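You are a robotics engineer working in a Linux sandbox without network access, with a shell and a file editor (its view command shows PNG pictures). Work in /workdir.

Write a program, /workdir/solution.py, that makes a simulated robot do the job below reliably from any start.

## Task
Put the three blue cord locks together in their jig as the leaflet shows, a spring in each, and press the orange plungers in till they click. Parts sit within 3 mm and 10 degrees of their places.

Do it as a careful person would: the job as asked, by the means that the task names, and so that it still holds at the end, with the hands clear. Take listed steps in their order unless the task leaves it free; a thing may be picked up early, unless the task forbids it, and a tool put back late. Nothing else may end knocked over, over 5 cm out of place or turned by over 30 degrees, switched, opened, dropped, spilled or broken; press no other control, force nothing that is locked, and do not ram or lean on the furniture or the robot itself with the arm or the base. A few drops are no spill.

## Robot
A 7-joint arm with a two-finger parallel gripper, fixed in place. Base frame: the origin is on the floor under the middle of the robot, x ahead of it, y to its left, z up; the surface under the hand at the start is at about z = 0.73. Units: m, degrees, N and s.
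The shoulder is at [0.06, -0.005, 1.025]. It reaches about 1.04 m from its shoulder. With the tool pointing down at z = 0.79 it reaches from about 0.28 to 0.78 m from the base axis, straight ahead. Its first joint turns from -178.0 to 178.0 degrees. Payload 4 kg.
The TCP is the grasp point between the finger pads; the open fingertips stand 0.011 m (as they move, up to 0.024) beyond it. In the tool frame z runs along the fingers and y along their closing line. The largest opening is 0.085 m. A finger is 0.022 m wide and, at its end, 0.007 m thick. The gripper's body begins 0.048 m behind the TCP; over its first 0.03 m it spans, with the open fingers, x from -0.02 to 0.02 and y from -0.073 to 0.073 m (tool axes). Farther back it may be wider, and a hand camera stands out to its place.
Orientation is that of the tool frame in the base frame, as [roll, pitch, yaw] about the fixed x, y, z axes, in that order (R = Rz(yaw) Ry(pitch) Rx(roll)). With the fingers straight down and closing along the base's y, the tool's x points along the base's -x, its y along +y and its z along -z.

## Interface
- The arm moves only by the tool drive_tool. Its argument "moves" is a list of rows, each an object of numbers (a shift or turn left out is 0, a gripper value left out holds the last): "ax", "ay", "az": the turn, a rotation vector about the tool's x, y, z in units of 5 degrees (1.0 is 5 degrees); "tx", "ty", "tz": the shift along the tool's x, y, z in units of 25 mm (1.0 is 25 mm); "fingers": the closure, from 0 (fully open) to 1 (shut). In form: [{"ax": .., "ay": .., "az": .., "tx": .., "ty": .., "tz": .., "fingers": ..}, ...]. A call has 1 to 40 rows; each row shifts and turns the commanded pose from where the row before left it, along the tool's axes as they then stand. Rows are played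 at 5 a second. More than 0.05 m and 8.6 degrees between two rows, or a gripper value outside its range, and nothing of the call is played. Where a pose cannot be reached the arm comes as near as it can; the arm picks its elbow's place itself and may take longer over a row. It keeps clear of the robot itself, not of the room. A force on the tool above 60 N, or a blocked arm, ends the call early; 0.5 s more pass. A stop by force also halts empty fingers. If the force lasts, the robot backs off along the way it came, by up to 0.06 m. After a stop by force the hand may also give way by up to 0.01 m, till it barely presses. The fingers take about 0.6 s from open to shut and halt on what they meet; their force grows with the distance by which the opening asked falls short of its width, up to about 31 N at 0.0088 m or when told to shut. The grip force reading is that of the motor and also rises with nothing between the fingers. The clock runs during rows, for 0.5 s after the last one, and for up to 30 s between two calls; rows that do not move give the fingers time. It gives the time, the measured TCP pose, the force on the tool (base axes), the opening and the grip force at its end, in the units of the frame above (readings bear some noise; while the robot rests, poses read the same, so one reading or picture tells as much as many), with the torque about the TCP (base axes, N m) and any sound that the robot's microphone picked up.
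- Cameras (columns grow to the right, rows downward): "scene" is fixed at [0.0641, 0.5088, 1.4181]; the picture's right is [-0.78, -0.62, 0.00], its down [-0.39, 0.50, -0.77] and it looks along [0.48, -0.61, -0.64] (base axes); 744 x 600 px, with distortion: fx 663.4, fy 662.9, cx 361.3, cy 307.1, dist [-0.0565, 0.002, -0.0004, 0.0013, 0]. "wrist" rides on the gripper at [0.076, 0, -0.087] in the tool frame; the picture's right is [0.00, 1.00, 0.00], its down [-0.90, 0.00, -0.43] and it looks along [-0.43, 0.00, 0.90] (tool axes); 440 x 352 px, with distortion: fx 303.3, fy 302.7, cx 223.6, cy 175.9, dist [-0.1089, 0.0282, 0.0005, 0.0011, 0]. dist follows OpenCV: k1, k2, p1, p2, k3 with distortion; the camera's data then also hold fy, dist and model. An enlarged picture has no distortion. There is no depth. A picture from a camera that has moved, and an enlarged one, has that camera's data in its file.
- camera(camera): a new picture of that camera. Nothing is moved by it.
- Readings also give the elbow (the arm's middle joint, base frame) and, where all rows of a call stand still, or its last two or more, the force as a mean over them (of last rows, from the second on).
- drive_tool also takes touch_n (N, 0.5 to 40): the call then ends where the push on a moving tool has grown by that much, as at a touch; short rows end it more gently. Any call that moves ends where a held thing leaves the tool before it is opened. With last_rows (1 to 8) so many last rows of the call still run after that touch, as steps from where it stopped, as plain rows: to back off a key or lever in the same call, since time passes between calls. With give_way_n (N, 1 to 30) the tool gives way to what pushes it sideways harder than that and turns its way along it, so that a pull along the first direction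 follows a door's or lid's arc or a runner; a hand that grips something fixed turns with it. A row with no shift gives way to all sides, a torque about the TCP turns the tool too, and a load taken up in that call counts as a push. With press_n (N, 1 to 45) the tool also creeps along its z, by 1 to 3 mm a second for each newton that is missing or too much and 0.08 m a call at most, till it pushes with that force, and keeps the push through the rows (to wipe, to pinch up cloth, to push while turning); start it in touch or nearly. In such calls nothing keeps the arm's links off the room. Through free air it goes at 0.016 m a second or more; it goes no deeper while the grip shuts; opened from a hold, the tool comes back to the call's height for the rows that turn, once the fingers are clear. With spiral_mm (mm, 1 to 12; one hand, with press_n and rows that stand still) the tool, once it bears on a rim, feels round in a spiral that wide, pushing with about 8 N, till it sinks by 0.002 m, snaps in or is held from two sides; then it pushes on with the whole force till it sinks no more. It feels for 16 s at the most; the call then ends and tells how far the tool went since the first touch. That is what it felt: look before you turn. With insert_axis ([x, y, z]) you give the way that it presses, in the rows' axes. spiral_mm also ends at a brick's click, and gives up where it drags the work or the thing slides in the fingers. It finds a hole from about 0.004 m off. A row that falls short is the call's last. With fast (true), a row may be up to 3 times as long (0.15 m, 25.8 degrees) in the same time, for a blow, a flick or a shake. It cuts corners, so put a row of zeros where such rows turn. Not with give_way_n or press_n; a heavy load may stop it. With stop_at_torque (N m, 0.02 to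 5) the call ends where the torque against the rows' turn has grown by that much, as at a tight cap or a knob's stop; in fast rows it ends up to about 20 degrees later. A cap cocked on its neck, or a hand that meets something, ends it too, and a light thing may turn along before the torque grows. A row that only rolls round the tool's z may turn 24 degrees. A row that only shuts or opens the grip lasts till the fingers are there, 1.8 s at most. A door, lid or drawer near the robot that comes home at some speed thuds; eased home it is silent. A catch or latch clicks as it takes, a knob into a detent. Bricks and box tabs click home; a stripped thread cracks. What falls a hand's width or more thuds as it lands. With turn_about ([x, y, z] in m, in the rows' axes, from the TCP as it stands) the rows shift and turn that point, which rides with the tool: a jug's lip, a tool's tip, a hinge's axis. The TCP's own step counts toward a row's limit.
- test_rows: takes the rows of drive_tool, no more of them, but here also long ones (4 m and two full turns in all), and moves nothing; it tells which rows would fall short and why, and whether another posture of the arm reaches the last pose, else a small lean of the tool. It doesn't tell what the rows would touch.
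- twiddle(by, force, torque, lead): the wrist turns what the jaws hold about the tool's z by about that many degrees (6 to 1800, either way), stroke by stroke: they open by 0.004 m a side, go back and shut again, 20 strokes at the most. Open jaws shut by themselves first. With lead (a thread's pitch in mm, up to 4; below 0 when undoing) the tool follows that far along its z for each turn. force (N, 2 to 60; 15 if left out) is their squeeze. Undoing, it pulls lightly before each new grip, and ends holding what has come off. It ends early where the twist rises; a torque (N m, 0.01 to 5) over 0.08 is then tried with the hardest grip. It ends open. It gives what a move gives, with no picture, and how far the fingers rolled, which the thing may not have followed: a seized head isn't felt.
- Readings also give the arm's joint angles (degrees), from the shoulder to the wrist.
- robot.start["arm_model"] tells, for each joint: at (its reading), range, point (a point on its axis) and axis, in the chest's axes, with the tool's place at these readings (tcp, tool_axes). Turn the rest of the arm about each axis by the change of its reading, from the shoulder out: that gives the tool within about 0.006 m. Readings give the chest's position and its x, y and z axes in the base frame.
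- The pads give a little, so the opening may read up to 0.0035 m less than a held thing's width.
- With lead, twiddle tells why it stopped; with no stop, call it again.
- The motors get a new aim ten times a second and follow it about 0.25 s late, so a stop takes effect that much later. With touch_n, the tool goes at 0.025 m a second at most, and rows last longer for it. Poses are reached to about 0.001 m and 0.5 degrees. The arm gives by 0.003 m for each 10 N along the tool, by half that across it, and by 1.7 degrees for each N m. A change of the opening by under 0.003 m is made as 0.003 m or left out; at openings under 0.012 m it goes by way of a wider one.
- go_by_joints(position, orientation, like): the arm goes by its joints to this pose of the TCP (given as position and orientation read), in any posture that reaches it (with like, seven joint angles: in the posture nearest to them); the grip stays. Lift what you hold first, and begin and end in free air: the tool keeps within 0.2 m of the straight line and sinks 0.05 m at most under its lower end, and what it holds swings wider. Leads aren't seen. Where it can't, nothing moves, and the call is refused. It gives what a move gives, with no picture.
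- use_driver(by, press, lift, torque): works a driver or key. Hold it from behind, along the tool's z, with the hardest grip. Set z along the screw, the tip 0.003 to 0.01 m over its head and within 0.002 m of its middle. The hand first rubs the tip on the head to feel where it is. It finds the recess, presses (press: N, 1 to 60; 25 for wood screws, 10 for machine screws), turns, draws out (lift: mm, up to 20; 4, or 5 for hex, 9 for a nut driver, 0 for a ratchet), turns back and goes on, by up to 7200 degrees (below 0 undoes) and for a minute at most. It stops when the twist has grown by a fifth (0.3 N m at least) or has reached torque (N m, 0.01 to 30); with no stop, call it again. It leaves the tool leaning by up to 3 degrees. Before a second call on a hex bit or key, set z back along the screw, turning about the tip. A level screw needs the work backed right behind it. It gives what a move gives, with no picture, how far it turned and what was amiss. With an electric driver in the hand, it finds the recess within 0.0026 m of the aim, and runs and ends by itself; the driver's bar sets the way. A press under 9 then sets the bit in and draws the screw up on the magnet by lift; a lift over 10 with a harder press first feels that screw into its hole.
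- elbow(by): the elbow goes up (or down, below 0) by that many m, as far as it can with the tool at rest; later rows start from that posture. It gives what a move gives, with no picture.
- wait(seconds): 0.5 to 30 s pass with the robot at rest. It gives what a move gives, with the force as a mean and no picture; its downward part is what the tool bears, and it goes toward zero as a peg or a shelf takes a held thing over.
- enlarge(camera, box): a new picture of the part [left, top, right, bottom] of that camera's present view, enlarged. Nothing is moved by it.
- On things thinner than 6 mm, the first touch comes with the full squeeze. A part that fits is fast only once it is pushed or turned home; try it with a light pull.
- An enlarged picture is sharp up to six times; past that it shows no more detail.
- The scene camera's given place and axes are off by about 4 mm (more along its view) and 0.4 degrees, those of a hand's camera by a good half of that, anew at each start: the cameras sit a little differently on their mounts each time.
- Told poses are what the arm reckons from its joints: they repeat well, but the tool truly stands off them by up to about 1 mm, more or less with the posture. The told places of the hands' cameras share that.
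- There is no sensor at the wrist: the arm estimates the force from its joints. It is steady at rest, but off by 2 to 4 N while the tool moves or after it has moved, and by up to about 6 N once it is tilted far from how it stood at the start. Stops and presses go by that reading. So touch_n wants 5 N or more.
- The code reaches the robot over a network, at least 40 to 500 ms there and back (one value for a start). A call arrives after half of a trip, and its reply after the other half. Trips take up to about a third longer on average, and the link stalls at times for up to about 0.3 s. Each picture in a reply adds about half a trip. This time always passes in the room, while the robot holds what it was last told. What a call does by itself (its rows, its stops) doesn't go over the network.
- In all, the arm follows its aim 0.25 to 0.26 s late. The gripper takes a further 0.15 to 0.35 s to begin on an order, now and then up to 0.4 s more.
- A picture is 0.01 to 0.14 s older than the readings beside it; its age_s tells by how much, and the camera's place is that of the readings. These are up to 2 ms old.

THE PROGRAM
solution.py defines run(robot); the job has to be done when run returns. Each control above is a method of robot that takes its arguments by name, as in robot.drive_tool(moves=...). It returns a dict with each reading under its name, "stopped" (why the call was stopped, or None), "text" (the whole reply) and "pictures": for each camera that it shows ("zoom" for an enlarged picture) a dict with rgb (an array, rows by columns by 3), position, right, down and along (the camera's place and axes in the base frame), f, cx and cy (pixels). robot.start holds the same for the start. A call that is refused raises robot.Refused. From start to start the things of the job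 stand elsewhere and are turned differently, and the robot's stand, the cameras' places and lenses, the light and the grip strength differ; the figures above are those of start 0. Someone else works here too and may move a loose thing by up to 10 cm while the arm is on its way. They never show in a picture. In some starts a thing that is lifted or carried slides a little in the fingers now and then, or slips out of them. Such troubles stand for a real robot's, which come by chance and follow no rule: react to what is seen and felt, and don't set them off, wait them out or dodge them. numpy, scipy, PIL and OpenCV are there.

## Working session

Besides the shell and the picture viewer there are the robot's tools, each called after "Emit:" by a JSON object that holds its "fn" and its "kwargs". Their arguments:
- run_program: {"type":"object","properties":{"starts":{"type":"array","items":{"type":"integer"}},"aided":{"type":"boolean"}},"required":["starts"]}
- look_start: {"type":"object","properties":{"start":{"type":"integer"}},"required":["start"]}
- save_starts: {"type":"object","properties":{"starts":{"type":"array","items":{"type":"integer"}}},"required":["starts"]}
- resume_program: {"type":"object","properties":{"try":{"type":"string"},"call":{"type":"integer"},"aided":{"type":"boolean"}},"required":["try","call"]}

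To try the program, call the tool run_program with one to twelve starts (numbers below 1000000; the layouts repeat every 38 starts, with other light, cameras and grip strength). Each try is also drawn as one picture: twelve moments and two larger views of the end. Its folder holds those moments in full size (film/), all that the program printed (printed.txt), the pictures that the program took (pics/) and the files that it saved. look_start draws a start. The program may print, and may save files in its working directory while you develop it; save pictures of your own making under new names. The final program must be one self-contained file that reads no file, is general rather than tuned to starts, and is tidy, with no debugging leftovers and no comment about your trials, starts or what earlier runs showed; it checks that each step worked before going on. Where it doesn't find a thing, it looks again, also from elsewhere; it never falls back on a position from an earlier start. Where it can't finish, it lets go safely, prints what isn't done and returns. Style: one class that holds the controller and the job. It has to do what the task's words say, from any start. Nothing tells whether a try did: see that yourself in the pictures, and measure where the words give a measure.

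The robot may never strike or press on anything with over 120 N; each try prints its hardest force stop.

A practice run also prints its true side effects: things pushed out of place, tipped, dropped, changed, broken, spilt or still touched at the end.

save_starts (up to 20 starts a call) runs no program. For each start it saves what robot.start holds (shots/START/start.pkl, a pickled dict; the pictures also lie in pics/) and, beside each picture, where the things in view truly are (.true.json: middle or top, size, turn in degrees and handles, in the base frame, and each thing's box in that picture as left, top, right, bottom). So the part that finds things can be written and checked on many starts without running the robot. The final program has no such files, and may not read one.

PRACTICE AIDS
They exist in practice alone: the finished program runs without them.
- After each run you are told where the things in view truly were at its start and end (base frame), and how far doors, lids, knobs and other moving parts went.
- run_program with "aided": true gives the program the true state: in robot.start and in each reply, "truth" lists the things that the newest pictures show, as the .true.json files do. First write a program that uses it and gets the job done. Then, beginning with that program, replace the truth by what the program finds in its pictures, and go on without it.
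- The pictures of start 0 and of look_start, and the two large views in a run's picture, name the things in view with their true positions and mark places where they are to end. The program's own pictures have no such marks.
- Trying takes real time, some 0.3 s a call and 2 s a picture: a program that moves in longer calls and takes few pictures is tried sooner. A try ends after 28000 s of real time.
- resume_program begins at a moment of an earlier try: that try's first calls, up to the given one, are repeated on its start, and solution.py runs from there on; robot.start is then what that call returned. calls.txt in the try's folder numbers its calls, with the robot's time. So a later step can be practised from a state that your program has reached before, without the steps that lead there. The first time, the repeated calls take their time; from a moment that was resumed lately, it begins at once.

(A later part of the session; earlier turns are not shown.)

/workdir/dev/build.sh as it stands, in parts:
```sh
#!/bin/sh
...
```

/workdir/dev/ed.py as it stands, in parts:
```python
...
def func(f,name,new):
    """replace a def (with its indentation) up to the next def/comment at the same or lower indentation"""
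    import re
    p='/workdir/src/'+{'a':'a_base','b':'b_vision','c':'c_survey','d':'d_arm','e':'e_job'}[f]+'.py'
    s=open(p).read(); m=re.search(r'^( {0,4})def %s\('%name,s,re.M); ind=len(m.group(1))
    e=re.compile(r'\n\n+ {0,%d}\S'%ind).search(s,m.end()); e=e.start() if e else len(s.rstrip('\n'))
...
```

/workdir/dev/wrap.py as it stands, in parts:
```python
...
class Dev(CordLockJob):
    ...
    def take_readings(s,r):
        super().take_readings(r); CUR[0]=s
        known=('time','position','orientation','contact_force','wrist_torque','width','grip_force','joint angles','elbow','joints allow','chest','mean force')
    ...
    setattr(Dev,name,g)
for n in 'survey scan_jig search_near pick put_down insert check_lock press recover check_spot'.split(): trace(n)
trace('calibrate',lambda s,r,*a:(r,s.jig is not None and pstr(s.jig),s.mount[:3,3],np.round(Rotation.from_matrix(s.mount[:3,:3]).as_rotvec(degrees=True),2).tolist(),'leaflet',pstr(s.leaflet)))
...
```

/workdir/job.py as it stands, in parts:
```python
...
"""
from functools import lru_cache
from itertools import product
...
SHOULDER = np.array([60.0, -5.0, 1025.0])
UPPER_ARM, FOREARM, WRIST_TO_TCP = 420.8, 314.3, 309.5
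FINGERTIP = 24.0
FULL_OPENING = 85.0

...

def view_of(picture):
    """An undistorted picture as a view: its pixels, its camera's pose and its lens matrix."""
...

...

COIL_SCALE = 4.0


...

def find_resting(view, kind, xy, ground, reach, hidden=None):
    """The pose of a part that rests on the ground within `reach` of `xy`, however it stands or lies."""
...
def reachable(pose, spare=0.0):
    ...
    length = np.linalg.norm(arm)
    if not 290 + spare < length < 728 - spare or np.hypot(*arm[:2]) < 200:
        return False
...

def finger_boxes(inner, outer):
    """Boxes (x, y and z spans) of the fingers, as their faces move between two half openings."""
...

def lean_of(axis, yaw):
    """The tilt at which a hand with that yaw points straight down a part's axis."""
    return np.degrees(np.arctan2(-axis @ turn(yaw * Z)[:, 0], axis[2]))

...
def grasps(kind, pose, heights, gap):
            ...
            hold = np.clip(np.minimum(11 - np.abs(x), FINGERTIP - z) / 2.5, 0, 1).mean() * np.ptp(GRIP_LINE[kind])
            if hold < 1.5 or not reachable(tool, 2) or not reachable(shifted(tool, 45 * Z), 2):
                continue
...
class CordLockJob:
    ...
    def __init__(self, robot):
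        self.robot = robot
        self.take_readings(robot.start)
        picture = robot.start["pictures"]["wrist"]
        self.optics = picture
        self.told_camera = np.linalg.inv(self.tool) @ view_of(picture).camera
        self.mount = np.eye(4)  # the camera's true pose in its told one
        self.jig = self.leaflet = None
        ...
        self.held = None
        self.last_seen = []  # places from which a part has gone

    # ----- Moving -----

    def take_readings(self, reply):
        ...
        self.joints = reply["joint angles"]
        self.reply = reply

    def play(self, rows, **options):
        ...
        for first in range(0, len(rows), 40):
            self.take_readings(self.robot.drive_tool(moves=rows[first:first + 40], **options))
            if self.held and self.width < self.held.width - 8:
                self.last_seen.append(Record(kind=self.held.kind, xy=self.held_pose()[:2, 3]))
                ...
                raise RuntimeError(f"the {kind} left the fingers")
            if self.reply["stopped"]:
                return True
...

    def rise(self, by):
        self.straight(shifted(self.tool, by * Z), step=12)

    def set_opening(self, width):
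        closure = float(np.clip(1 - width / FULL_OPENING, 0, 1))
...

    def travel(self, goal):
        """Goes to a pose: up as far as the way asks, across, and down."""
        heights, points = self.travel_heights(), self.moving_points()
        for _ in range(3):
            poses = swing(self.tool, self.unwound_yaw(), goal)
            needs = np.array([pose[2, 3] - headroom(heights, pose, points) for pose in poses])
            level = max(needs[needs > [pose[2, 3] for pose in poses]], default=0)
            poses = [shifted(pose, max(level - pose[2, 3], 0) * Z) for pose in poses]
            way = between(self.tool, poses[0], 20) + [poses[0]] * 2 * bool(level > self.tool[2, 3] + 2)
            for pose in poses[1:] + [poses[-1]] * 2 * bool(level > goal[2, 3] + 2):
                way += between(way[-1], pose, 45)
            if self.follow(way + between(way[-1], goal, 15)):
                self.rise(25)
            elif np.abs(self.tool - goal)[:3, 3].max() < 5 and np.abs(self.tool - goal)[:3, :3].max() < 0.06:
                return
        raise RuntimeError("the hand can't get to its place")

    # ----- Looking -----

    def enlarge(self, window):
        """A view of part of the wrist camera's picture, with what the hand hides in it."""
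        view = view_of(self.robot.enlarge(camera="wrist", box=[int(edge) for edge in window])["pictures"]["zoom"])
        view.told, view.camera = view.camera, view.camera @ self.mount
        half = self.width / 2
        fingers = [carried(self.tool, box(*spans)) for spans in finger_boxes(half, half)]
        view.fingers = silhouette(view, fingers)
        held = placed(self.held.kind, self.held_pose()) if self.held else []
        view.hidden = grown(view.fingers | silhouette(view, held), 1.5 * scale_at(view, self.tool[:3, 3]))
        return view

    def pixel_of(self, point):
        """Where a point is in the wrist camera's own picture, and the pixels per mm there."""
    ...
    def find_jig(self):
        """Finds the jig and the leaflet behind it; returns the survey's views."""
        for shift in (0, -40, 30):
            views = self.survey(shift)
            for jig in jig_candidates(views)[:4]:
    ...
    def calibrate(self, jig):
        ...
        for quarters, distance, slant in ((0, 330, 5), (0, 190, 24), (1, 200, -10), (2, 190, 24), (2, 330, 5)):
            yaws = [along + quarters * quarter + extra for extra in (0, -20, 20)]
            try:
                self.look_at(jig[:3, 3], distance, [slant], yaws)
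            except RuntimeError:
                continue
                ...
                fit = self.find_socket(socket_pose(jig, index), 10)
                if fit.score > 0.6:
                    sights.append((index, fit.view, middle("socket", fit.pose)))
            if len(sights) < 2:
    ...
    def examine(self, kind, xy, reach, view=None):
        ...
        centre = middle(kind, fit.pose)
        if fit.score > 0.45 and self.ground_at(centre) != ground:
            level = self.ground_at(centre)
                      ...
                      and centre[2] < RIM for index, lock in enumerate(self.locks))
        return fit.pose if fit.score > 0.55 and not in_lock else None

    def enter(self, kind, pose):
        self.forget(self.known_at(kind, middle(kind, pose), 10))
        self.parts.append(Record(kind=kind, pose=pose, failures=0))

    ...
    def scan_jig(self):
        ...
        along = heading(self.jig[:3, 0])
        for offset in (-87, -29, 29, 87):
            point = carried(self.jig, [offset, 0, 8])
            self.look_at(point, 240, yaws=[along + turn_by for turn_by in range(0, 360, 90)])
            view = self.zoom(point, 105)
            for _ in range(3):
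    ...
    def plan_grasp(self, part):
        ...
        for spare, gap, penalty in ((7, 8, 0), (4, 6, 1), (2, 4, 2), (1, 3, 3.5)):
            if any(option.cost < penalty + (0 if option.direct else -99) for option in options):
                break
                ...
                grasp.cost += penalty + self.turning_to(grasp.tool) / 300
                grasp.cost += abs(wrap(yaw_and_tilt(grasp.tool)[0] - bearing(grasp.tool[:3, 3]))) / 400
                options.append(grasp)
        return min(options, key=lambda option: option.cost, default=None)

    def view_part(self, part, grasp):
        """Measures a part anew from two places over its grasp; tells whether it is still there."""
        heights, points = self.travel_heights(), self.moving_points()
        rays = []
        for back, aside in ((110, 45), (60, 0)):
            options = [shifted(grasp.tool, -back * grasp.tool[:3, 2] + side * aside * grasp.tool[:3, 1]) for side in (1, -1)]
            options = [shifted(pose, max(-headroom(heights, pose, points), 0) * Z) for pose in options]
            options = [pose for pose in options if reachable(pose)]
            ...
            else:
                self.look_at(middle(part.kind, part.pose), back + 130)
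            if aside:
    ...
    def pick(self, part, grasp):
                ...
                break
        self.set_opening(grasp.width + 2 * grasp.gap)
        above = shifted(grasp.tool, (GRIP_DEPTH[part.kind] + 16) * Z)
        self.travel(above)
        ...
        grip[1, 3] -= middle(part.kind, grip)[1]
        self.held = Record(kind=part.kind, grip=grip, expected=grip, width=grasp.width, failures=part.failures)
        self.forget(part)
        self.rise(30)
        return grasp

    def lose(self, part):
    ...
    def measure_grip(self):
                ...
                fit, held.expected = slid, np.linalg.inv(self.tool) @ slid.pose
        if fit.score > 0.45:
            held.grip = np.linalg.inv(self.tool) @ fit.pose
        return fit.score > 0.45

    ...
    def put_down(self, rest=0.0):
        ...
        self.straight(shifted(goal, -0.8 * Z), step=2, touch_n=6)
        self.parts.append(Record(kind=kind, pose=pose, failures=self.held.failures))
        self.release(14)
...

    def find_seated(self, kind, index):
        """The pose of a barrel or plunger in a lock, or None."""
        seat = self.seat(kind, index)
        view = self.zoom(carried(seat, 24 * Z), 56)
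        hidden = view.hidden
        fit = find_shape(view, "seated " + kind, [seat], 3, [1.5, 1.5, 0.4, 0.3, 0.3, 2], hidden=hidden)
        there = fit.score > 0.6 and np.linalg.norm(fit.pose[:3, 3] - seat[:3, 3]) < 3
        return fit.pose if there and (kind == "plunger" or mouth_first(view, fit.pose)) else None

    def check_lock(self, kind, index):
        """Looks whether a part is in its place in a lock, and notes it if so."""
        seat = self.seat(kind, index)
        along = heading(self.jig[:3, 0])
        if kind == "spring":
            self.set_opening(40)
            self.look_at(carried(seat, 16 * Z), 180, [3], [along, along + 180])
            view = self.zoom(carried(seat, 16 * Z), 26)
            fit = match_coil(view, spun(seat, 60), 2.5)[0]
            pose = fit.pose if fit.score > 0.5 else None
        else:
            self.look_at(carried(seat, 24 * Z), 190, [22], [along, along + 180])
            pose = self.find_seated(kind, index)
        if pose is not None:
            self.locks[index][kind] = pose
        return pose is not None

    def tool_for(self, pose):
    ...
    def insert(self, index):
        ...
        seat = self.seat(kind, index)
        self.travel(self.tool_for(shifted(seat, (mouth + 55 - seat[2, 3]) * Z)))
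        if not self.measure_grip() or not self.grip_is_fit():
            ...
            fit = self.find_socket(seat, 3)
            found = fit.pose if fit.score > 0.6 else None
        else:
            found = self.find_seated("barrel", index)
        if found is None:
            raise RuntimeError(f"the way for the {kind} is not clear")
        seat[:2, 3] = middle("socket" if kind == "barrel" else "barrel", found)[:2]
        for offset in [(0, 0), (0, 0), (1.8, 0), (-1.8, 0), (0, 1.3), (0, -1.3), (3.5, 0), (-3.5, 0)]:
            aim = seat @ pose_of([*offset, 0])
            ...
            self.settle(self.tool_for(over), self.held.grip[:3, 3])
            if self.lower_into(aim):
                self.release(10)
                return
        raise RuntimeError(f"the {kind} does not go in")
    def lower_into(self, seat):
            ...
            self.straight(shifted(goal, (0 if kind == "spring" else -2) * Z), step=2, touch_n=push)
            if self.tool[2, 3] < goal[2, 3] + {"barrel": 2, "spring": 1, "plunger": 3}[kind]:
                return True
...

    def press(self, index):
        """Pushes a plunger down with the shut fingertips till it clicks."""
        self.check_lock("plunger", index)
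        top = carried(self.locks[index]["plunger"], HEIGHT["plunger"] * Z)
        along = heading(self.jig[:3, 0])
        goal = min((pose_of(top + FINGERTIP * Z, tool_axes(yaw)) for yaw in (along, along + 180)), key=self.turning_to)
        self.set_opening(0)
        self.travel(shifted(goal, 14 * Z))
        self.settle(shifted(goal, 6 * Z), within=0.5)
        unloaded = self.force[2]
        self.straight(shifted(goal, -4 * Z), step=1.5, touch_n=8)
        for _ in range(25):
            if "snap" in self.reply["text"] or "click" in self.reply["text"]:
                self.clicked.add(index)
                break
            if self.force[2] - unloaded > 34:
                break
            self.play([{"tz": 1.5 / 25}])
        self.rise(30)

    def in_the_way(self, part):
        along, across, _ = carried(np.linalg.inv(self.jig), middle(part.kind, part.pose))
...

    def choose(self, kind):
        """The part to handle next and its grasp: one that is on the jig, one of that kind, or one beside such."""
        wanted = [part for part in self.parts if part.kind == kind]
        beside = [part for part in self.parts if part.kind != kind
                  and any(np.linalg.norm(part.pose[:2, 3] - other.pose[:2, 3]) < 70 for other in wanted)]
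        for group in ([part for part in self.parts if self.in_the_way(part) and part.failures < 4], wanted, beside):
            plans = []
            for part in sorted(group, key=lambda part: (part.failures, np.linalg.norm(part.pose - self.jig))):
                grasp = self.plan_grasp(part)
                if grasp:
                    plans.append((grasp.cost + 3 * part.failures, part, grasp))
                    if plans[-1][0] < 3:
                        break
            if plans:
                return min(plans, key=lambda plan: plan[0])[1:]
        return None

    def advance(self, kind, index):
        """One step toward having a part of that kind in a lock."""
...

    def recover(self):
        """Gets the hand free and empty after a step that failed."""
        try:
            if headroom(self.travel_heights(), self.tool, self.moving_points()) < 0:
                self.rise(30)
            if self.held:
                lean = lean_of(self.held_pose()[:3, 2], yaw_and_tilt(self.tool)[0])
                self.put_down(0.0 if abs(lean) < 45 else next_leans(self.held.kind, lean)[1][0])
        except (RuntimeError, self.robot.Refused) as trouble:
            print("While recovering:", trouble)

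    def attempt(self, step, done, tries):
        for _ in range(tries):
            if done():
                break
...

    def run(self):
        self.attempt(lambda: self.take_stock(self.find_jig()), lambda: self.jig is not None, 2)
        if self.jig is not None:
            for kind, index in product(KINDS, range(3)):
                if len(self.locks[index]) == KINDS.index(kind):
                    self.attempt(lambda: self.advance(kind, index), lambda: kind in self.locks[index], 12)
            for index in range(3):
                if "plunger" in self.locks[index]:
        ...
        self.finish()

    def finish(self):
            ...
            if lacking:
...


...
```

```bash
cd /workdir; cat > dev/t6.py <<'E'
from show import *
ims=[]
for d in sys.argv[3:]:
    D=load(d)
    for n,f in enumerate(D['fits']):
        if f['kind']=='spring' and f['fn']=='find_resting' and float(sys.argv[1])<f['score']<float(sys.argv[2]):
            v=V(f); c=middle('spring',f['pose']); v2=rescaled(v,c,6); u=project(v2,c).astype(int)
            im=overlay(v2,'spring',f['pose']); raw=np.clip(v2.rgb,0,255).astype(np.uint8)
            cr=lambda a: np.pad(a,((90,90),(90,90),(0,0)))[u[1]:u[1]+180,u[0]:u[0]+180]
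            o=np.vstack([cr(raw),cr(im)]).copy(); cv2.putText(o,'%s#%d %.2f'%(d.split('start')[1],n,f['score']),(2,16),0,.55,(255,255,0),2); ims.append(o)
print(len(ims)); mont(ims[:30],cols=10,w=160,h=320)
E
python3 dev/t6.py .47 .76 runs/010_start7 runs/011_start{6,29,33}
```

```text
16
```

View /tmp/m.png

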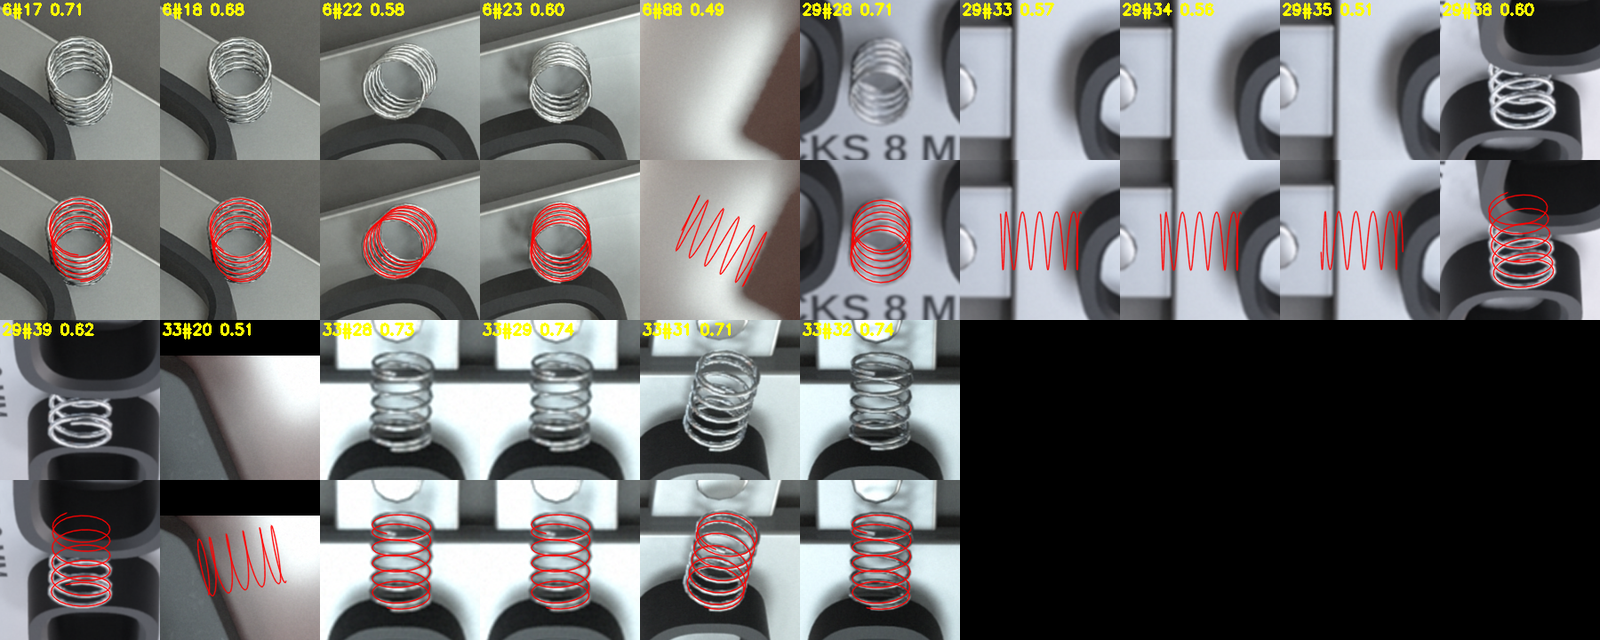

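```bash
cd /workdir; cat > dev/t7.py <<'E'
from show import *
import job
pos=[];neg=[];oth=[]
for d in ['runs/010_start7']+['runs/011_start%d'%n for n in(6,29,33)]:
    for n,f in enumerate(load(d)['fits']):
        if f['kind']!='spring': continue
        e=(V(f),f['pose'],f['score'])
        if f['fn']!='find_resting': oth.append(e)
        elif f['score']>.575:
            if f['score']<.8 and not(d.endswith('29') and n in(38,39)): pos.append(e)
        elif f['score']>.42: neg.append(e)
print(len(pos),len(neg),len(oth))
def mk(hp,eps,loc,r,s0=.12,s1=.25):
    def grain(grey):
        g=blur(grey,s0*COIL_SCALE)
        if hp: g=g-blur(grey,hp*COIL_SCALE)
        gx,gy=cv2.split(gradient(g))
        t=blur(np.dstack([gx*gx-gy*gy,2*gx*gy,gx*gx+gy*gy]),s1*COIL_SCALE)
        return t[...,:2]/(t[...,2]+loc*cv2.blur(t[...,2],(25,25))+eps)[...,None]
    def coil(ph):
        u=np.linspace(0,6,145); a=u*2*np.pi
        return np.c_[r*np.cos(a),r*np.sin(a),np.interp(u,[0,1,5,6],[.45,1.5,14.5,15.55])]
    job.grain=grain; job.coil=coil
for a in [(0,600,.5,5.45),(0,600,.5,5.55),(0,600,.5,5.65),(.6,600,.5,5.55),(.4,300,.5,5.55),(.6,2000,.5,5.55),(1,1000,.3,5.55),(.6,600,.5,5.55,.2,.35),(.8,600,.2,5.55,.2,.4)]:
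    mk(*a)
    P=[job.match_coil(v,spun(p,30),2,v.hidden)[0].score for v,p,s in pos]
    O=[job.match_coil(v,spun(p,30),2)[0].score for v,p,s in oth]
    N=[job.find_resting(v,'spring',middle('spring',p),738,20,v.hidden).score for v,p,s in neg]
    print(a,'pos',np.sort(P)[:4],'%.2f'%np.mean(P),'oth',np.sort(O)[:3],'%.2f'%np.mean(O),'neg',np.sort(N)[-4:])
E
python3 dev/t7.py
```

```text
13 13 46
(0, 600, 0.5, 5.45) pos [0.58 0.6  0.68 0.71] 0.72 oth [0.55 0.57 0.57] 0.74 neg [0.46 0.48 0.56 0.56]
(0, 600, 0.5, 5.55) pos [0.57 0.58 0.67 0.7 ] 0.71 oth [0.55 0.56 0.57] 0.73 neg [0.47 0.49 0.57 0.57]
(0, 600, 0.5, 5.65) pos [0.56 0.57 0.65 0.69] 0.70 oth [0.54 0.54 0.55] 0.72 neg [0.47 0.5  0.58 0.58]
(0.6, 600, 0.5, 5.55) pos [0.63 0.64 0.72 0.73] 0.75 oth [0.62 0.64 0.65] 0.76 neg [0.5 0.5 0.5 0.5]
(0.4, 300, 0.5, 5.55) pos [0.59 0.63 0.72 0.73] 0.75 oth [0.6  0.63 0.65] 0.76 neg [0.49 0.49 0.49 0.5 ]
(0.6, 2000, 0.5, 5.55) pos [0.63 0.63 0.72 0.73] 0.75 oth [0.61 0.63 0.65] 0.76 neg [0.48 0.48 0.48 0.54]
(1, 1000, 0.3, 5.55) pos [0.67 0.67 0.73 0.74] 0.76 oth [0.63 0.64 0.64] 0.77 neg [0.51 0.52 0.52 0.52]
(0.6, 600, 0.5, 5.55, 0.2, 0.35) pos [0.7  0.72 0.75 0.75] 0.79 oth [0.68 0.68 0.69] 0.80 neg [0.53 0.53 0.53 0.57]
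(0.8, 600, 0.2, 5.55, 0.2, 0.4) pos [0.75 0.76 0.76 0.77] 0.82 oth [0.69 0.71 0.72] 0.83 neg [0.56 0.57 0.57 0.58]
```

```bash
cd /workdir; python3 - <<'E'
s=open('dev/t7.py').read()
s=s[:s.index('for a in [')]+'''
for a in [(.8,600,.2,5.45,.2,.4),(.8,200,.2,5.45,.2,.4),(.8,1500,.1,5.45,.2,.4),(.6,300,.1,5.45,.2,.4),(.6,300,.2,5.45,.15,.4),(.6,300,.2,5.45,.25,.5)]:
    mk(*a)
    def sup(v,p):
        v=rescaled(v,middle('spring',p),4.); g=job.grain(v.rgb.mean(2)); u=project(v,carried(p,job.coil(0))); t=np.gradient(u,axis=0); t/=np.linalg.norm(t,axis=1)[:,None]+1e-6
        d=np.nan_to_num(sample(g,u)[:,0]); return np.mean(-(d[:,0]*(t[:,0]**2-t[:,1]**2)+d[:,1]*2*t[:,0]*t[:,1]))
    def both(v,f): return f.score,sup(v,f.pose)
    P=np.array([both(v,job.match_coil(v,spun(p,30),2,v.hidden)[0]) for v,p,s in pos])
    O=np.array([both(v,job.match_coil(v,spun(p,30),2)[0]) for v,p,s in oth])
    N=np.array([both(v,job.find_resting(v,'spring',middle('spring',p),738,20,v.hidden)) for v,p,s in neg])
    print(a,'pos',P.min(0),'oth',O.min(0),np.percentile(O,20,axis=0),'neg',N.max(0))
'''
open('dev/t7.py','w').write(s)
E
python3 dev/t7.py
```

```text
13 13 46
(0.8, 600, 0.2, 5.45, 0.2, 0.4) pos [0.75 0.45] oth [0.69 0.38] [0.79 0.41] neg [0.57 0.32]
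(0.8, 200, 0.2, 5.45, 0.2, 0.4) pos [0.75 0.46] oth [0.69 0.4 ] [0.79 0.43] neg [0.59 0.34]
(0.8, 1500, 0.1, 5.45, 0.2, 0.4) pos [0.75 0.44] oth [0.7  0.36] [0.79 0.4 ] neg [0.57 0.29]
(0.6, 300, 0.1, 5.45, 0.2, 0.4) pos [0.76 0.49] oth [0.72 0.43] [0.81 0.47] neg [0.57 0.35]
(0.6, 300, 0.2, 5.45, 0.15, 0.4) pos [0.75 0.46] oth [0.73 0.41] [0.8  0.45] neg [0.56 0.37]
(0.6, 300, 0.2, 5.45, 0.25, 0.5) pos [0.77 0.43] oth [0.73 0.37] [0.82 0.4 ] neg [0.6  0.36]
```

```bash
cd /workdir; python3 - <<'E'
import sys; sys.path.insert(0,'dev')
from ed import *
func('b','grain','''
def grain(grey):
    """Direction and clarity of the fine lines in an image, whether they are bright or dark."""
    gx, gy = cv2.split(gradient(blur(grey, 0.2 * COIL_SCALE) - blur(grey, 0.6 * COIL_SCALE)))
    tensor = blur(np.dstack([gx * gx - gy * gy, 2 * gx * gy, gx * gx + gy * gy]), 0.4 * COIL_SCALE)
    return tensor[..., :2] / (tensor[..., 2] + 0.1 * cv2.blur(tensor[..., 2], (25, 25)) + 400)[..., None]
''')
sub('b','COIL_SCALE = 4.0\n','COIL_SCALE = 4.0  # pixels per mm at which springs are matched\n')
sub('b','''def view_of(''','''# The least score of a fit that counts as having seen the thing.
SURE = {"barrel": 0.58, "spring": 0.63, "plunger": 0.58, "socket": 0.6}


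def view_of(''')
sub('a','UPPER_ARM, FOREARM, WRIST_TO_TCP = 420.8, 314.3, 309.5\n','UPPER_ARM, FOREARM, WRIST_TO_TCP = 420.8, 314.3, 309.5\nWRIST_REACH = 733.0\n')
sub('d','< length < 728 - spare','< length < WRIST_REACH - spare')
sub('d','''def finger_boxes(''','''def within_reach(pose):
    """The pose, drawn level toward the shoulder if the arm is too short for it."""
    x, y, z = wrist_of(pose) - SHOULDER
    excess = np.hypot(x, y) - np.sqrt(max((WRIST_REACH - 0.5) ** 2 - z ** 2, 0))
    return shifted(pose, -max(excess, 0) * unit(np.array([x, y, 0])))


def finger_boxes(''')
sub('d','if hold < 1.5 or not reachable(tool, 2) or not reachable(shifted(tool, 45 * Z), 2):','if hold < 1.5 or not reachable(tool, 4) or not reachable(shifted(tool, 45 * Z), 4):')

sub('e','''        self.last_seen = []  # places from which a part has gone
''','''        self.last_seen = []  # places from which a part has gone
        self.failed_grasps = []
        self.tries = Counter()
''')
sub('e','''        self.robot = robot
        self.take_readings(robot.start)
        picture = robot.start["pictures"]["wrist"]
        self.optics = picture
        self.told_camera = np.linalg.inv(self.tool) @ view_of(picture).camera
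''','''        self.robot = robot
        self.snaps = 0
        self.take_readings(robot.start)
        self.optics = robot.start["pictures"]["wrist"]
        self.told_camera = np.linalg.inv(self.tool) @ view_of(self.optics).camera
''')
sub('e','''        self.reply = reply
''','''        self.snaps += bool(re.search(r"heard:.*(snap|click)", reply["text"]))
''')
sub('e','''            self.take_readings(self.robot.drive_tool(moves=rows[first:first + 40], **options))
''','''            reply = self.robot.drive_tool(moves=rows[first:first + 40], **options)
            self.take_readings(reply)
''')
sub('e','''            if self.reply["stopped"]:''','''            if reply["stopped"]:''')
sub('a','from functools import','import re\nfrom collections import Counter\nfrom functools import')
func('e','rise','''
    def rise(self, by):
        self.straight(within_reach(shifted(self.tool, by * Z)), step=12)
''')
func('e','travel','''
    def travel(self, goal):
        """Goes to a pose: up as far as the way asks, across, and down."""
        heights, points = self.travel_heights(), self.moving_points()
        for failures in range(4):
            poses = swing(self.tool, self.unwound_yaw(), goal)
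            needs = np.array([pose[2, 3] - headroom(heights, pose, points) for pose in poses])
            level = max(needs[needs > [pose[2, 3] for pose in poses]], default=0)
            poses = [within_reach(shifted(pose, max(level - pose[2, 3], 0) * Z)) for pose in poses]
            way = between(self.tool, poses[0], 20) + [poses[0]] * 2 * bool(level > self.tool[2, 3] + 2)
            for pose in poses[1:] + [poses[-1]] * 2 * bool(level > goal[2, 3] + 2):
                way += between(way[-1], pose, 45)
            if self.follow(way + between(way[-1], goal, 15)):
                self.rise(25)
            elif np.abs(self.tool - goal)[:3, 3].max() < 5 and np.abs(self.tool - goal)[:3, :3].max() < 0.06:
                return
            elif failures == 1:
                self.unfold()
        raise RuntimeError("the hand can't get to its place")

    def unfold(self):
        """Takes the arm, high over the table, into its plain posture with the elbow up."""
        angle, roll = bearing(self.tool[:3, 3]), 90.0 * (np.sign(self.joints[6]) or 1)
        home = np.array([*SHOULDER[:2], TABLE + 330]) + 420 * turn(angle * Z)[:, 0]
        if self.tool[2, 3] < TABLE + 220:
            self.rise(60)
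            self.straight(pose_of(home, self.tool[:3, :3]), step=35)
        self.take_readings(self.robot.go_by_joints(
            position=(home / 1000).tolist(), orientation=[180.0, 0.0, float(wrap(angle + roll))],
            like=[float(angle), 20.0, 0.0, 85.0, 0.0, 75.0, float(roll)]))
''')
func('e','look_at','''
    def look_at(self, point, distance, slants=(24, -22), yaws=()):
        """Takes the camera to the handiest place from which it sees a point, with one of the yaws if it can."""
        heights, points = self.travel_heights(), self.moving_points()
        others = [self.unwound_yaw(), *(bearing(point) + np.arange(-150, 151, 15))]
        options = []
        for (i, yaw), (j, slant), extra in product(enumerate([*yaws, *others]), enumerate(slants), (0, 40, 90)):
            pose = self.vantage(point, distance + extra, yaw, slant)
            if reachable(pose, 3) and headroom(heights, pose, points) > 0:
                options.append((self.turning_to(pose) + 500 * (i >= len(yaws)) + 150 * j + 2 * extra, pose))
        if not options:
            raise RuntimeError("the camera can't get a view")
        self.travel(min(options, key=lambda option: option[0])[1])
''')
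sub('e','''        for shift in (0, -40, 30):
            views''','''        self.unfold()
        for shift in (0, -40, 30):
            views''')
sub('e','''            yaws = [along + quarters * quarter + extra for extra in (0, -20, 20)]
            try:
                self.look_at(jig[:3, 3], distance, [slant], yaws)
''','''            try:
                self.look_at(jig[:3, 3], distance, [slant, -22], [along + quarters * quarter])
''')
sub('e','''                if fit.score > 0.6:
                    sights''','''                if fit.score > SURE["socket"]:
                    sights''')
sub('e','if fit.score > 0.45 and self.ground_at(centre) != ground:','if fit.score > SURE[kind] - 0.08 and self.ground_at(centre) != ground:')
sub('e','return fit.pose if fit.score > 0.55 and not in_lock else None','return fit.pose if fit.score > SURE[kind] and not in_lock else None')
sub('e','Record(kind=kind, pose=pose, failures=0)','Record(kind=kind, pose=pose)')
sub('e',', failures=part.failures)',')')
sub('e',', failures=self.held.failures)',')')
sub('e','''        for offset in (-87, -29, 29, 87):
            point''','''        for offset in (-87, -29, 29, 87):
            if self.missing("spring") <= 0:
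                return
            point''')
sub('e','''                grasp.cost += abs(wrap(yaw_and_tilt(grasp.tool)[0] - bearing(grasp.tool[:3, 3]))) / 400
                options.append(grasp)
        return min(options, key=lambda option: option.cost, default=None)''','''                grasp.cost += abs(wrap(yaw_and_tilt(grasp.tool)[0] - bearing(grasp.tool[:3, 3]))) / 400
                grasp.cost += 3 * sum(np.linalg.norm(carried(tool, PAD_MARKS) - carried(grasp.tool, PAD_MARKS)) < 12
                                      for tool in self.failed_grasps)
                options.append(grasp)
        return min(options, key=lambda option: option.cost, default=None)''')
sub('d','''

def lean_of''','''PAD_MARKS = np.array([[0, 0, FINGERTIP], [15, 0, 0], [0, 15, 0]])  # points by which grasps are compared


def lean_of''')
sub('e','''            if any(option.cost < penalty + (0 if option.direct else -99) for option in options):''','''            if any(option.cost < penalty for option in options):''')
sub('e','''        rays = []
        for back, aside in ((110, 45), (60, 0)):
            options = [shifted(grasp.tool, -back * grasp.tool[:3, 2] + side * aside * grasp.tool[:3, 1]) for side in (1, -1)]
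''','''        yaw, tilt = yaw_and_tilt(grasp.tool)
        axes, rays = tool_axes(yaw, max(tilt, -5)), []
        for back, aside in ((145, 45), (95, 0)):
            options = [pose_of(middle(part.kind, part.pose) + axes @ [0, side * aside, -back], axes) for side in (1, -1)]
''')
sub('e','self.look_at(middle(part.kind, part.pose), back + 130)','self.look_at(middle(part.kind, part.pose), back + 100)')
sub('e','''        self.set_opening(grasp.width + 2 * grasp.gap)
        above =''','''        self.failed_grasps.append(grasp.tool)  # until it has worked
        self.set_opening(grasp.width + 2 * grasp.gap)
        above =''')
sub('e','''        self.rise(30)
        return grasp''','''        self.rise(30)
        self.failed_grasps.pop()
        return grasp''')
sub('e','''        if fit.score > 0.45:
            held.grip = np.linalg.inv(self.tool) @ fit.pose
        return fit.score > 0.45''','''        seen = fit.score > SURE[held.kind] - 0.1
        if seen:
            held.grip = np.linalg.inv(self.tool) @ fit.pose
        return seen''')
func('e','find_seated','''
    def find_seated(self, kind, index):
        """The pose of a barrel or plunger in a lock, or None."""
        seat = self.seat(kind, index)
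        view = self.zoom(carried(seat, 24 * Z), 56)
        fit = find_shape(view, "seated " + kind, [seat], 3, [1.5, 1.5, 0.4, 0.3, 0.3, 2], hidden=view.hidden)
        there = fit.score > SURE[kind] and np.linalg.norm(fit.pose[:3, 3] - seat[:3, 3]) < 4
        return fit.pose if there and (kind == "plunger" or mouth_first(view, fit.pose)) else None
''')
func('e','check_lock','''
    def check_lock(self, kind, index):
        """Looks whether a part is in its place in a lock, and notes what it saw."""
        seat = self.seat(kind, index)
        yaws = heading(self.jig[:3, 0]) + np.array([0, 180])
        if kind == "spring":
            self.set_opening(40)
            self.look_at(carried(seat, 16 * Z), 180, [3, -6], yaws)
            fit = match_coil(self.zoom(carried(seat, 16 * Z), 26), spun(seat, 60), 2.5)[0]
            pose = fit.pose if fit.score > SURE[kind] else None
        else:
            self.look_at(carried(seat, 24 * Z), 185, [22, -20], yaws)
            pose = self.find_seated(kind, index)
        lock = {other: self.locks[index][other] for other in KINDS[:KINDS.index(kind)]}
        self.locks[index] = lock if pose is None else {**self.locks[index], kind: pose}
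        return pose is not None
''')
sub('e','''self.travel(self.tool_for(shifted(seat, (mouth + 55 - seat[2, 3]) * Z)))''','''self.travel(within_reach(self.tool_for(shifted(seat, (mouth + 55 - seat[2, 3]) * Z))))''')
sub('e','found = fit.pose if fit.score > 0.6 else None','found = fit.pose if fit.score > SURE["socket"] else None')
sub('e','''        if found is None:
            raise RuntimeError(f"the way for the {kind} is not clear")
''','''        if found is None:
            self.last_seen += [Record(kind="barrel", xy=seat[:2, 3])] * (kind != "barrel")
            raise RuntimeError(f"the place for the {kind} is not as it should be")
''')
sub('e','''            if self.lower_into(aim):
                self.release(10)
                return''','''            snaps = self.snaps
            if self.lower_into(aim):
                if kind == "plunger" and self.snaps > snaps:
                    self.clicked.add(index)
                self.last_seen.append(Record(kind=kind, xy=seat[:2, 3]))
                self.release(10)
                return''')
sub('e','{"barrel": 2, "spring": 1, "plunger": 3}[kind]:','(1 if kind == "spring" else 2.5 if push == 6 else 6):')
func('e','press','''
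    def press(self, index):
        """Pushes a plunger down with the shut fingertips till it clicks."""
        if not self.check_lock("plunger", index):
            raise RuntimeError("a plunger is not in its barrel")
        top = carried(self.locks[index]["plunger"], HEIGHT["plunger"] * Z)
        along = heading(self.jig[:3, 0])
        goal = min((pose_of(top + FINGERTIP * Z, tool_axes(yaw)) for yaw in (along, along + 180)), key=self.turning_to)
        self.set_opening(0)
        self.travel(within_reach(shifted(goal, 14 * Z)))
        self.settle(shifted(goal, 6 * Z), within=0.5)
        unloaded, snaps = self.force[2], self.snaps
        self.straight(shifted(goal, -4 * Z), step=1.5, touch_n=8)
        for _ in range(25):
            if self.snaps > snaps or self.force[2] - unloaded > 32:
                break
            self.play([{"tz": 1.5 / 25}])
        if self.snaps > snaps:
            self.clicked.add(index)
        self.rise(30)
''')
func('e','choose','''
    def choose(self, kind):
        """The part to handle next and its grasp: one that is on the jig, one of that kind, or one beside such."""
        wanted = [part for part in self.parts if part.kind == kind]
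        beside = [part for part in self.parts if part.kind != kind
                  and any(np.linalg.norm(part.pose[:2, 3] - other.pose[:2, 3]) < 70 for other in wanted)]
        for group in ([part for part in self.parts if self.in_the_way(part)], wanted, beside):
            plans = []
            for part in sorted(group, key=lambda part: np.linalg.norm(part.pose[:2, 3] - self.jig[:2, 3])):
                grasp = self.plan_grasp(part)
                if grasp and grasp.cost < 22:
                    plans.append((part, grasp))
                    if grasp.cost < 3:
                        break
            if plans:
                return min(plans, key=lambda plan: plan[1].cost)
        return None
''')
func('e','advance','''
    def follow_up(self, gone):
        """Finds a part again that was let go or lost: in the lock that it was over, or else around there."""
        for index, lock in enumerate(self.locks):
            over_it = np.linalg.norm(gone.xy - socket_pose(self.jig, index)[:2, 3]) < 25
            if over_it and len(lock) >= KINDS.index(gone.kind) and self.check_lock(gone.kind, index):
                break
        if self.missing(gone.kind) > 0:
            self.search_near(gone)

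    def look_again(self, kind):
        """Looks for the parts of a kind in the locks and then all over the table."""
        self.tries[kind] += 1
        for index, lock in enumerate(self.locks):
            if len(lock) == KINDS.index(kind) and self.check_lock(kind, index):
                return
        self.set_opening(FULL_OPENING)
        self.duds, self.parts = [], []
        self.take_stock(self.survey((0, -40, 30)[self.tries[kind] % 3]))

    def advance(self, kind, index):
        """One step toward having a part of that kind in a lock."""
        self.tries[kind, index] += 1
        choice = self.choose(kind)
        if choice is None:
            self.look_again(kind)
            return
        grasp = self.pick(*choice)
        if self.held.kind == kind and grasp.direct:
            self.insert(index)
        else:
            self.put_down(grasp.rest)

    def step(self):
        """Does the next thing that there is to do; tells whether there was any."""
        if self.jig is None:
            self.tries["jig"] += 1
            if self.tries["jig"] > 2:
                return False
            self.take_stock(self.find_jig())
            return True
        if self.last_seen:
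            self.follow_up(self.last_seen.pop())
            return True
        for kind, index in product(KINDS, range(3)):
            if len(self.locks[index]) == KINDS.index(kind) and self.tries[kind, index] < 14 and self.tries[kind] < 4:
                self.advance(kind, index)
                return True
        for index, lock in enumerate(self.locks):
            if "plunger" in lock and index not in self.clicked and self.tries["press", index] < 3:
                self.tries["press", index] += 1
                self.press(index)
                return True
        return False
''')
func('e','attempt','')
func('e','recover','''
    def recover(self):
        """Gets the hand free and empty after a step that failed."""
        for _ in range(3):
            try:
                if headroom(self.travel_heights(), self.tool, self.moving_points()) < 0:
                    self.rise(30)
                if self.held:
                    lean = lean_of(self.held_pose()[:3, 2], yaw_and_tilt(self.tool)[0])
                    self.put_down(0.0 if abs(lean) < 45 else lean)
                return
            except (RuntimeError, self.robot.Refused) as trouble:
                print("While getting the hand free:", trouble)
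''')
s=open('src/e_job.py').read(); a=s.index('    def run(self):')
open('src/e_job.py','w').write(s[:a]+'''    def run(self):
        busy = True
        while busy:
            try:
                busy = self.step()
            except (RuntimeError, self.robot.Refused) as trouble:
                print("Trying again:", trouble)
                self.recover()
        self.rise(max(RIM + 130 - self.tool[2, 3], 0))
        self.report()

    def report(self):
        for index, lock in enumerate(self.locks):
            lacking = [kind for kind in KINDS if kind not in lock]
            if lacking:
                print(f"Not done: lock {index + 1} lacks its {', '.join(lacking)}.")
            elif index not in self.clicked:
                print(f"Not done: lock {index + 1} was pressed but not heard to click.")
        if len(self.clicked) == 3:
            print("All three cord locks are together.")


def run(robot):
    CordLockJob(robot).run()
''')
E
dev/build.sh; sed -i 's/super().take_readings(r); CUR\[0\]=s/super().take_readings(r); CUR[0]=s; s.reply=r/; s/recover check_spot/recover check_spot look_again unfold/' dev/wrap.py
cat > solution.py <<'E'
import sys; sys.path.insert(0,'/workdir/dev')
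from wrap import *
def run(robot): main(robot)
E
python3 -m pyflakes job.py 2>/dev/null; python3 -c "import job"
```

```text
(no output)
```

Emit:
{"fn": "run_program", "kwargs": {"starts": [32,10,11,12,21,36]}}

```text
start 32: the program ran to its end; ended at 778 s after 473 calls; force stops 0; side effects: none; picture: runs/013_start32/film.png
truly, at the start (base frame, m): lock barrel middle [0.604, 0.17, 0.748], turned 105.0 degrees; barrel spring middle [0.583, -0.113, 0.736], turned 81.0 degrees; lock barrel middle [0.669, 0.121, 0.748], turned 59.0 degrees; barrel spring middle [0.777, -0.131, 0.738], turned 66.0 degrees; lock barrel middle [0.826, 0.139, 0.748], turned 84.0 degrees; barrel spring middle [0.696, 0.034, 0.738], turned 146.0 degrees; barrel plunger middle [0.66, -0.242, 0.746], turned 125.0 degrees; barrel plunger middle [0.817, -0.063, 0.746], turned 164.0 degrees; barrel plunger middle [0.55, 0.02, 0.746], turned -59.0 degrees; peg block middle [0.625, -0.117, 0.739], turned -104.0 degrees
truly, at the end (base frame, m): lock barrel middle [0.758, -0.02, 0.756], turned 90.0 degrees; lock barrel middle [0.758, -0.075, 0.756], turned 89.0 degrees; lock barrel middle [0.758, 0.036, 0.756], turned 92.0 degrees; barrel plunger middle [0.758, -0.02, 0.773], turned 89.0 degrees; barrel plunger middle [0.758, 0.036, 0.773], turned 94.0 degrees; barrel plunger middle [0.758, -0.075, 0.773], turned -93.0 degrees; peg block middle [0.625, -0.117, 0.739], turned -104.0 degrees; barrel lock leaflet middle [1.015, 0.054, 0.863], turned -86.0 degrees; red buckle socket middle [0.733, 0.398, 0.736], turned -82.0 degrees; box of d rings middle [1.068, -0.232, 0.83], turned -87.0 degrees; box of cord ends middle [1.068, -0.232, 0.79], turned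 -92.0 degrees; box of barrels middle [1.068, -0.232, 0.75], turned -90.0 degrees
All three cord locks are together.
end t778 real 537 cpu 48

start 10: the program ran to its end; ended at 640 s after 418 calls; force stops 0; side effects: none; picture: runs/013_start10/film.png
truly, at the start (base frame, m): lock barrel middle [0.791, -0.03, 0.748], turned 23.0 degrees; barrel spring middle [0.487, 0.133, 0.738], turned 114.0 degrees; lock barrel middle [0.543, -0.133, 0.748], turned 137.0 degrees; barrel spring middle [0.662, -0.143, 0.736], turned -5.0 degrees; lock barrel middle [0.446, -0.087, 0.748], turned 8.0 degrees; barrel spring middle [0.627, -0.218, 0.738], turned 174.0 degrees; barrel plunger middle [0.717, -0.254, 0.746], turned 50.0 degrees; barrel plunger middle [0.74, -0.056, 0.746], turned 51.0 degrees; barrel plunger middle [0.449, -0.157, 0.746], turned -95.0 degrees
truly, at the end (base frame, m): lock barrel middle [0.658, 0.036, 0.756], turned 92.0 degrees; lock barrel middle [0.658, -0.075, 0.756], turned 91.0 degrees; lock barrel middle [0.658, -0.019, 0.756], turned 92.0 degrees; barrel plunger middle [0.658, -0.019, 0.773], turned 93.0 degrees; barrel plunger middle [0.658, -0.075, 0.773], turned 92.0 degrees; barrel plunger middle [0.658, 0.036, 0.773], turned -86.0 degrees; peg block middle [0.528, -0.02, 0.739], turned -90.0 degrees; barrel lock leaflet middle [0.927, 0.051, 0.863], turned -90.0 degrees; red buckle socket middle [0.633, 0.398, 0.736], turned -82.0 degrees; box of d rings middle [0.968, -0.232, 0.83], turned -87.0 degrees; box of cord ends middle [0.968, -0.232, 0.79], turned -92.0 degrees; box of barrels middle [0.968, -0.232, 0.75], turned -90.0 degrees
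Trying again: a barrel is not where it was
All three cord locks are together.
end t640 real 465 cpu 45

start 11: the program ran to its end; ended at 535 s after 415 calls; force stops 0; side effects: none; picture: runs/013_start11/film.png
truly, at the start (base frame, m): lock barrel middle [0.527, 0.18, 0.748], turned 60.0 degrees; barrel spring middle [0.671, 0.253, 0.738], turned 119.0 degrees; lock barrel middle [0.462, 0.367, 0.748], turned 48.0 degrees; barrel spring middle [0.585, 0.138, 0.746], turned 41.0 degrees; lock barrel middle [0.534, -0.008, 0.748], turned -64.0 degrees; barrel spring middle [0.616, -0.044, 0.738], turned -69.0 degrees; barrel plunger middle [0.736, -0.187, 0.746], turned -128.0 degrees; barrel plunger middle [0.582, -0.088, 0.746], turned 129.0 degrees; barrel plunger middle [0.565, 0.07, 0.746], turned 59.0 degrees; peg block middle [0.478, 0.08, 0.739], turned -90.0 degrees; box of eyelets middle [0.918, -0.215, 0.83], turned -91.0 degrees
truly, at the end (base frame, m): lock barrel middle [0.608, 0.08, 0.756], turned 87.0 degrees; lock barrel middle [0.608, 0.134, 0.756], turned 90.0 degrees; lock barrel middle [0.608, 0.025, 0.756], turned -90.0 degrees; barrel plunger middle [0.608, 0.134, 0.773], turned -87.0 degrees; barrel plunger middle [0.608, 0.08, 0.773], turned 85.0 degrees; barrel plunger middle [0.608, 0.025, 0.773], turned 89.0 degrees; peg block middle [0.478, 0.08, 0.739], turned -90.0 degrees; barrel lock leaflet middle [0.881, 0.137, 0.863], turned -91.0 degrees; red buckle socket middle [0.583, 0.498, 0.736], turned -82.0 degrees; box of d rings middle [0.918, -0.132, 0.83], turned -87.0 degrees; box of cord ends middle [0.918, -0.132, 0.79], turned -92.0 degrees; box of barrels middle [0.918, -0.132, 0.75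], turned -90.0 degrees
All three cord locks are together.
end t535 real 393 cpu 39

start 12: the program ran to its end; ended at 544 s after 400 calls; force stops 0; side effects: none; picture: runs/013_start12/film.png
truly, at the start (base frame, m): lock barrel middle [0.435, 0.247, 0.748], turned -104.0 degrees; barrel spring middle [0.425, 0.078, 0.738], turned 107.0 degrees; lock barrel middle [0.567, 0.01, 0.748], turned -125.0 degrees; barrel spring middle [0.387, -0.048, 0.738], turned -49.0 degrees; lock barrel middle [0.442, 0.136, 0.748], turned 174.0 degrees; barrel spring middle [0.63, -0.096, 0.746], turned 52.0 degrees; barrel plunger middle [0.546, 0.141, 0.746], turned -121.0 degrees; barrel plunger middle [0.468, -0.21, 0.746], turned 63.0 degrees; barrel plunger middle [0.545, -0.112, 0.746], turned -39.0 degrees; black buckle clip middle [0.461, 0.474, 0.736], turned -102.0 degrees; red buckle socket middle [0.583, 0.398, 0.736], turned -82.0 degrees; yellow buckle clip middle [0.556, 0.481, 0.736], turned -80.0 degrees; yellow cord toggle middle [0.453, 0.585, 0.747], turned -40.0 degrees
truly, at the end (base frame, m): lock barrel middle [0.608, 0.035, 0.756], turned -89.0 degrees; lock barrel middle [0.608, -0.076, 0.756], turned -89.0 degrees; lock barrel middle [0.608, -0.02, 0.756], turned 90.0 degrees; barrel plunger middle [0.608, -0.02, 0.773], turned -89.0 degrees; barrel plunger middle [0.608, 0.035, 0.773], turned 90.0 degrees; barrel plunger middle [0.608, -0.076, 0.773], turned -90.0 degrees; barrel lock leaflet middle [0.792, 0.053, 0.863], turned -98.0 degrees; peg block middle [0.478, -0.02, 0.739], turned -90.0 degrees; red buckle socket middle [0.583, 0.398, 0.736], turned -82.0 degrees; box of d rings middle [0.918, -0.232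, 0.83], turned -87.0 degrees; box of cord ends middle [0.918, -0.232, 0.79], turned -92.0 degrees; box of barrels middle [0.918, -0.232, 0.75], turned -90.0 degrees
Trying again: the spring left the fingers
All three cord locks are together.
end t544 real 410 cpu 41

start 21: the program ran to its end; ended at 538 s after 390 calls; force stops 0; side effects: none; picture: runs/013_start21/film.png
truly, at the start (base frame, m): lock barrel middle [0.5, 0.296, 0.748], turned -74.0 degrees; barrel spring middle [0.62, 0.027, 0.738], turned -138.0 degrees; lock barrel middle [0.75, 0.014, 0.748], turned -135.0 degrees; barrel spring middle [0.528, 0.209, 0.738], turned -148.0 degrees; lock barrel middle [0.806, 0.063, 0.748], turned 178.0 degrees; barrel spring middle [0.828, -0.091, 0.738], turned -114.0 degrees; barrel plunger middle [0.639, -0.115, 0.746], turned 37.0 degrees; barrel plunger middle [0.576, 0.194, 0.746], turned 88.0 degrees; barrel plunger middle [0.515, 0.074, 0.746], turned 163.0 degrees; peg block middle [0.578, 0.03, 0.739], turned -90.0 degrees
truly, at the end (base frame, m): lock barrel middle [0.708, 0.03, 0.756], turned -90.0 degrees; lock barrel middle [0.708, -0.025, 0.756], turned -90.0 degrees; lock barrel middle [0.708, 0.085, 0.756], turned -90.0 degrees; barrel plunger middle [0.708, -0.025, 0.773], turned 92.0 degrees; barrel plunger middle [0.708, 0.085, 0.773], turned 88.0 degrees; barrel plunger middle [0.708, 0.03, 0.773], turned 88.0 degrees; peg block middle [0.578, 0.03, 0.739], turned -90.0 degrees; barrel lock leaflet middle [0.967, 0.095, 0.863], turned -87.0 degrees; red buckle socket middle [0.683, 0.448, 0.736], turned -82.0 degrees
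All three cord locks are together.
end t538 real 387 cpu 39

start 36: the program ran to its end; ended at 711 s after 469 calls; force stops 0; side effects: none; picture: runs/013_start36/film.png
truly, at the start (base frame, m): lock barrel middle [0.502, -0.102, 0.748], turned 139.0 degrees; barrel spring middle [0.686, -0.232, 0.738], turned 22.0 degrees; lock barrel middle [0.638, 0.218, 0.748], turned -10.0 degrees; barrel spring middle [0.622, 0.099, 0.738], turned 38.0 degrees; lock barrel middle [0.665, -0.096, 0.748], turned 12.0 degrees; barrel spring middle [0.813, 0.097, 0.738], turned -154.0 degrees; barrel plunger middle [0.618, -0.217, 0.746], turned 76.0 degrees; barrel plunger middle [0.648, -0.363, 0.746], turned 0.0 degrees; barrel plunger middle [0.743, -0.321, 0.746], turned 71.0 degrees; black buckle clip middle [0.561, 0.424, 0.736], turned -102.0 degrees; yellow buckle clip middle [0.656, 0.431, 0.736], turned -80.0 degrees; red buckle socket middle [0.683, 0.348, 0.736], turned -82.0 degrees; yellow cord toggle middle [0.553, 0.535, 0.747], turned -40.0 degrees; green buckle socket middle [0.773, 0.432, 0.736], turned -96.0 degrees
truly, at the end (base frame, m): lock barrel middle [0.708, -0.071, 0.756], turned 88.0 degrees; lock barrel middle [0.708, -0.015, 0.756], turned -91.0 degrees; lock barrel middle [0.708, -0.125, 0.756], turned 92.0 degrees; barrel spring middle [0.708, -0.016, 0.749], turned 130.0 degrees; barrel plunger middle [0.708, -0.125, 0.773], turned 94.0 degrees; barrel plunger middle [0.708, -0.071, 0.773], turned 87.0 degrees; barrel plunger middle [0.743, -0.321, 0.746], turned 71.0 degrees; peg block middle [0.578, -0.07, 0.739], turned -90.0 degrees; barrel lock leaflet middle [0.967, 0.006, 0.863], turned -85.0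 degrees; box of d rings middle [1.018, -0.282, 0.83], turned -87.0 degrees; box of cord ends middle [1.018, -0.282, 0.79], turned -92.0 degrees; box of barrels middle [1.018, -0.282, 0.75], turned -90.0 degrees; box of eyelets middle [1.018, -0.365, 0.83], turned -91.0 degrees; box of sliders middle [1.018, -0.365, 0.79], turned -88.0 degrees
Trying again: a plunger is not where it was
Trying again: a plunger is not where it was
Trying again: a plunger is not where it was
Trying again: a plunger is not where it was
Trying again: a plunger is not where it was
Trying again: a plunger is not where it was
Trying again: a plunger is not where it was
Trying again: a plunger is not where it was
Trying again: a plunger is not where it was
Trying again: a plunger is not where it was
Trying again: a plunger is not where it was
Trying again: a plunger is not where it was
Trying again: a plunger is not where it was
Trying again: a plunger is not where it was
Not done: lock 3 lacks its plunger.
end t711 real 490 cpu 72
```

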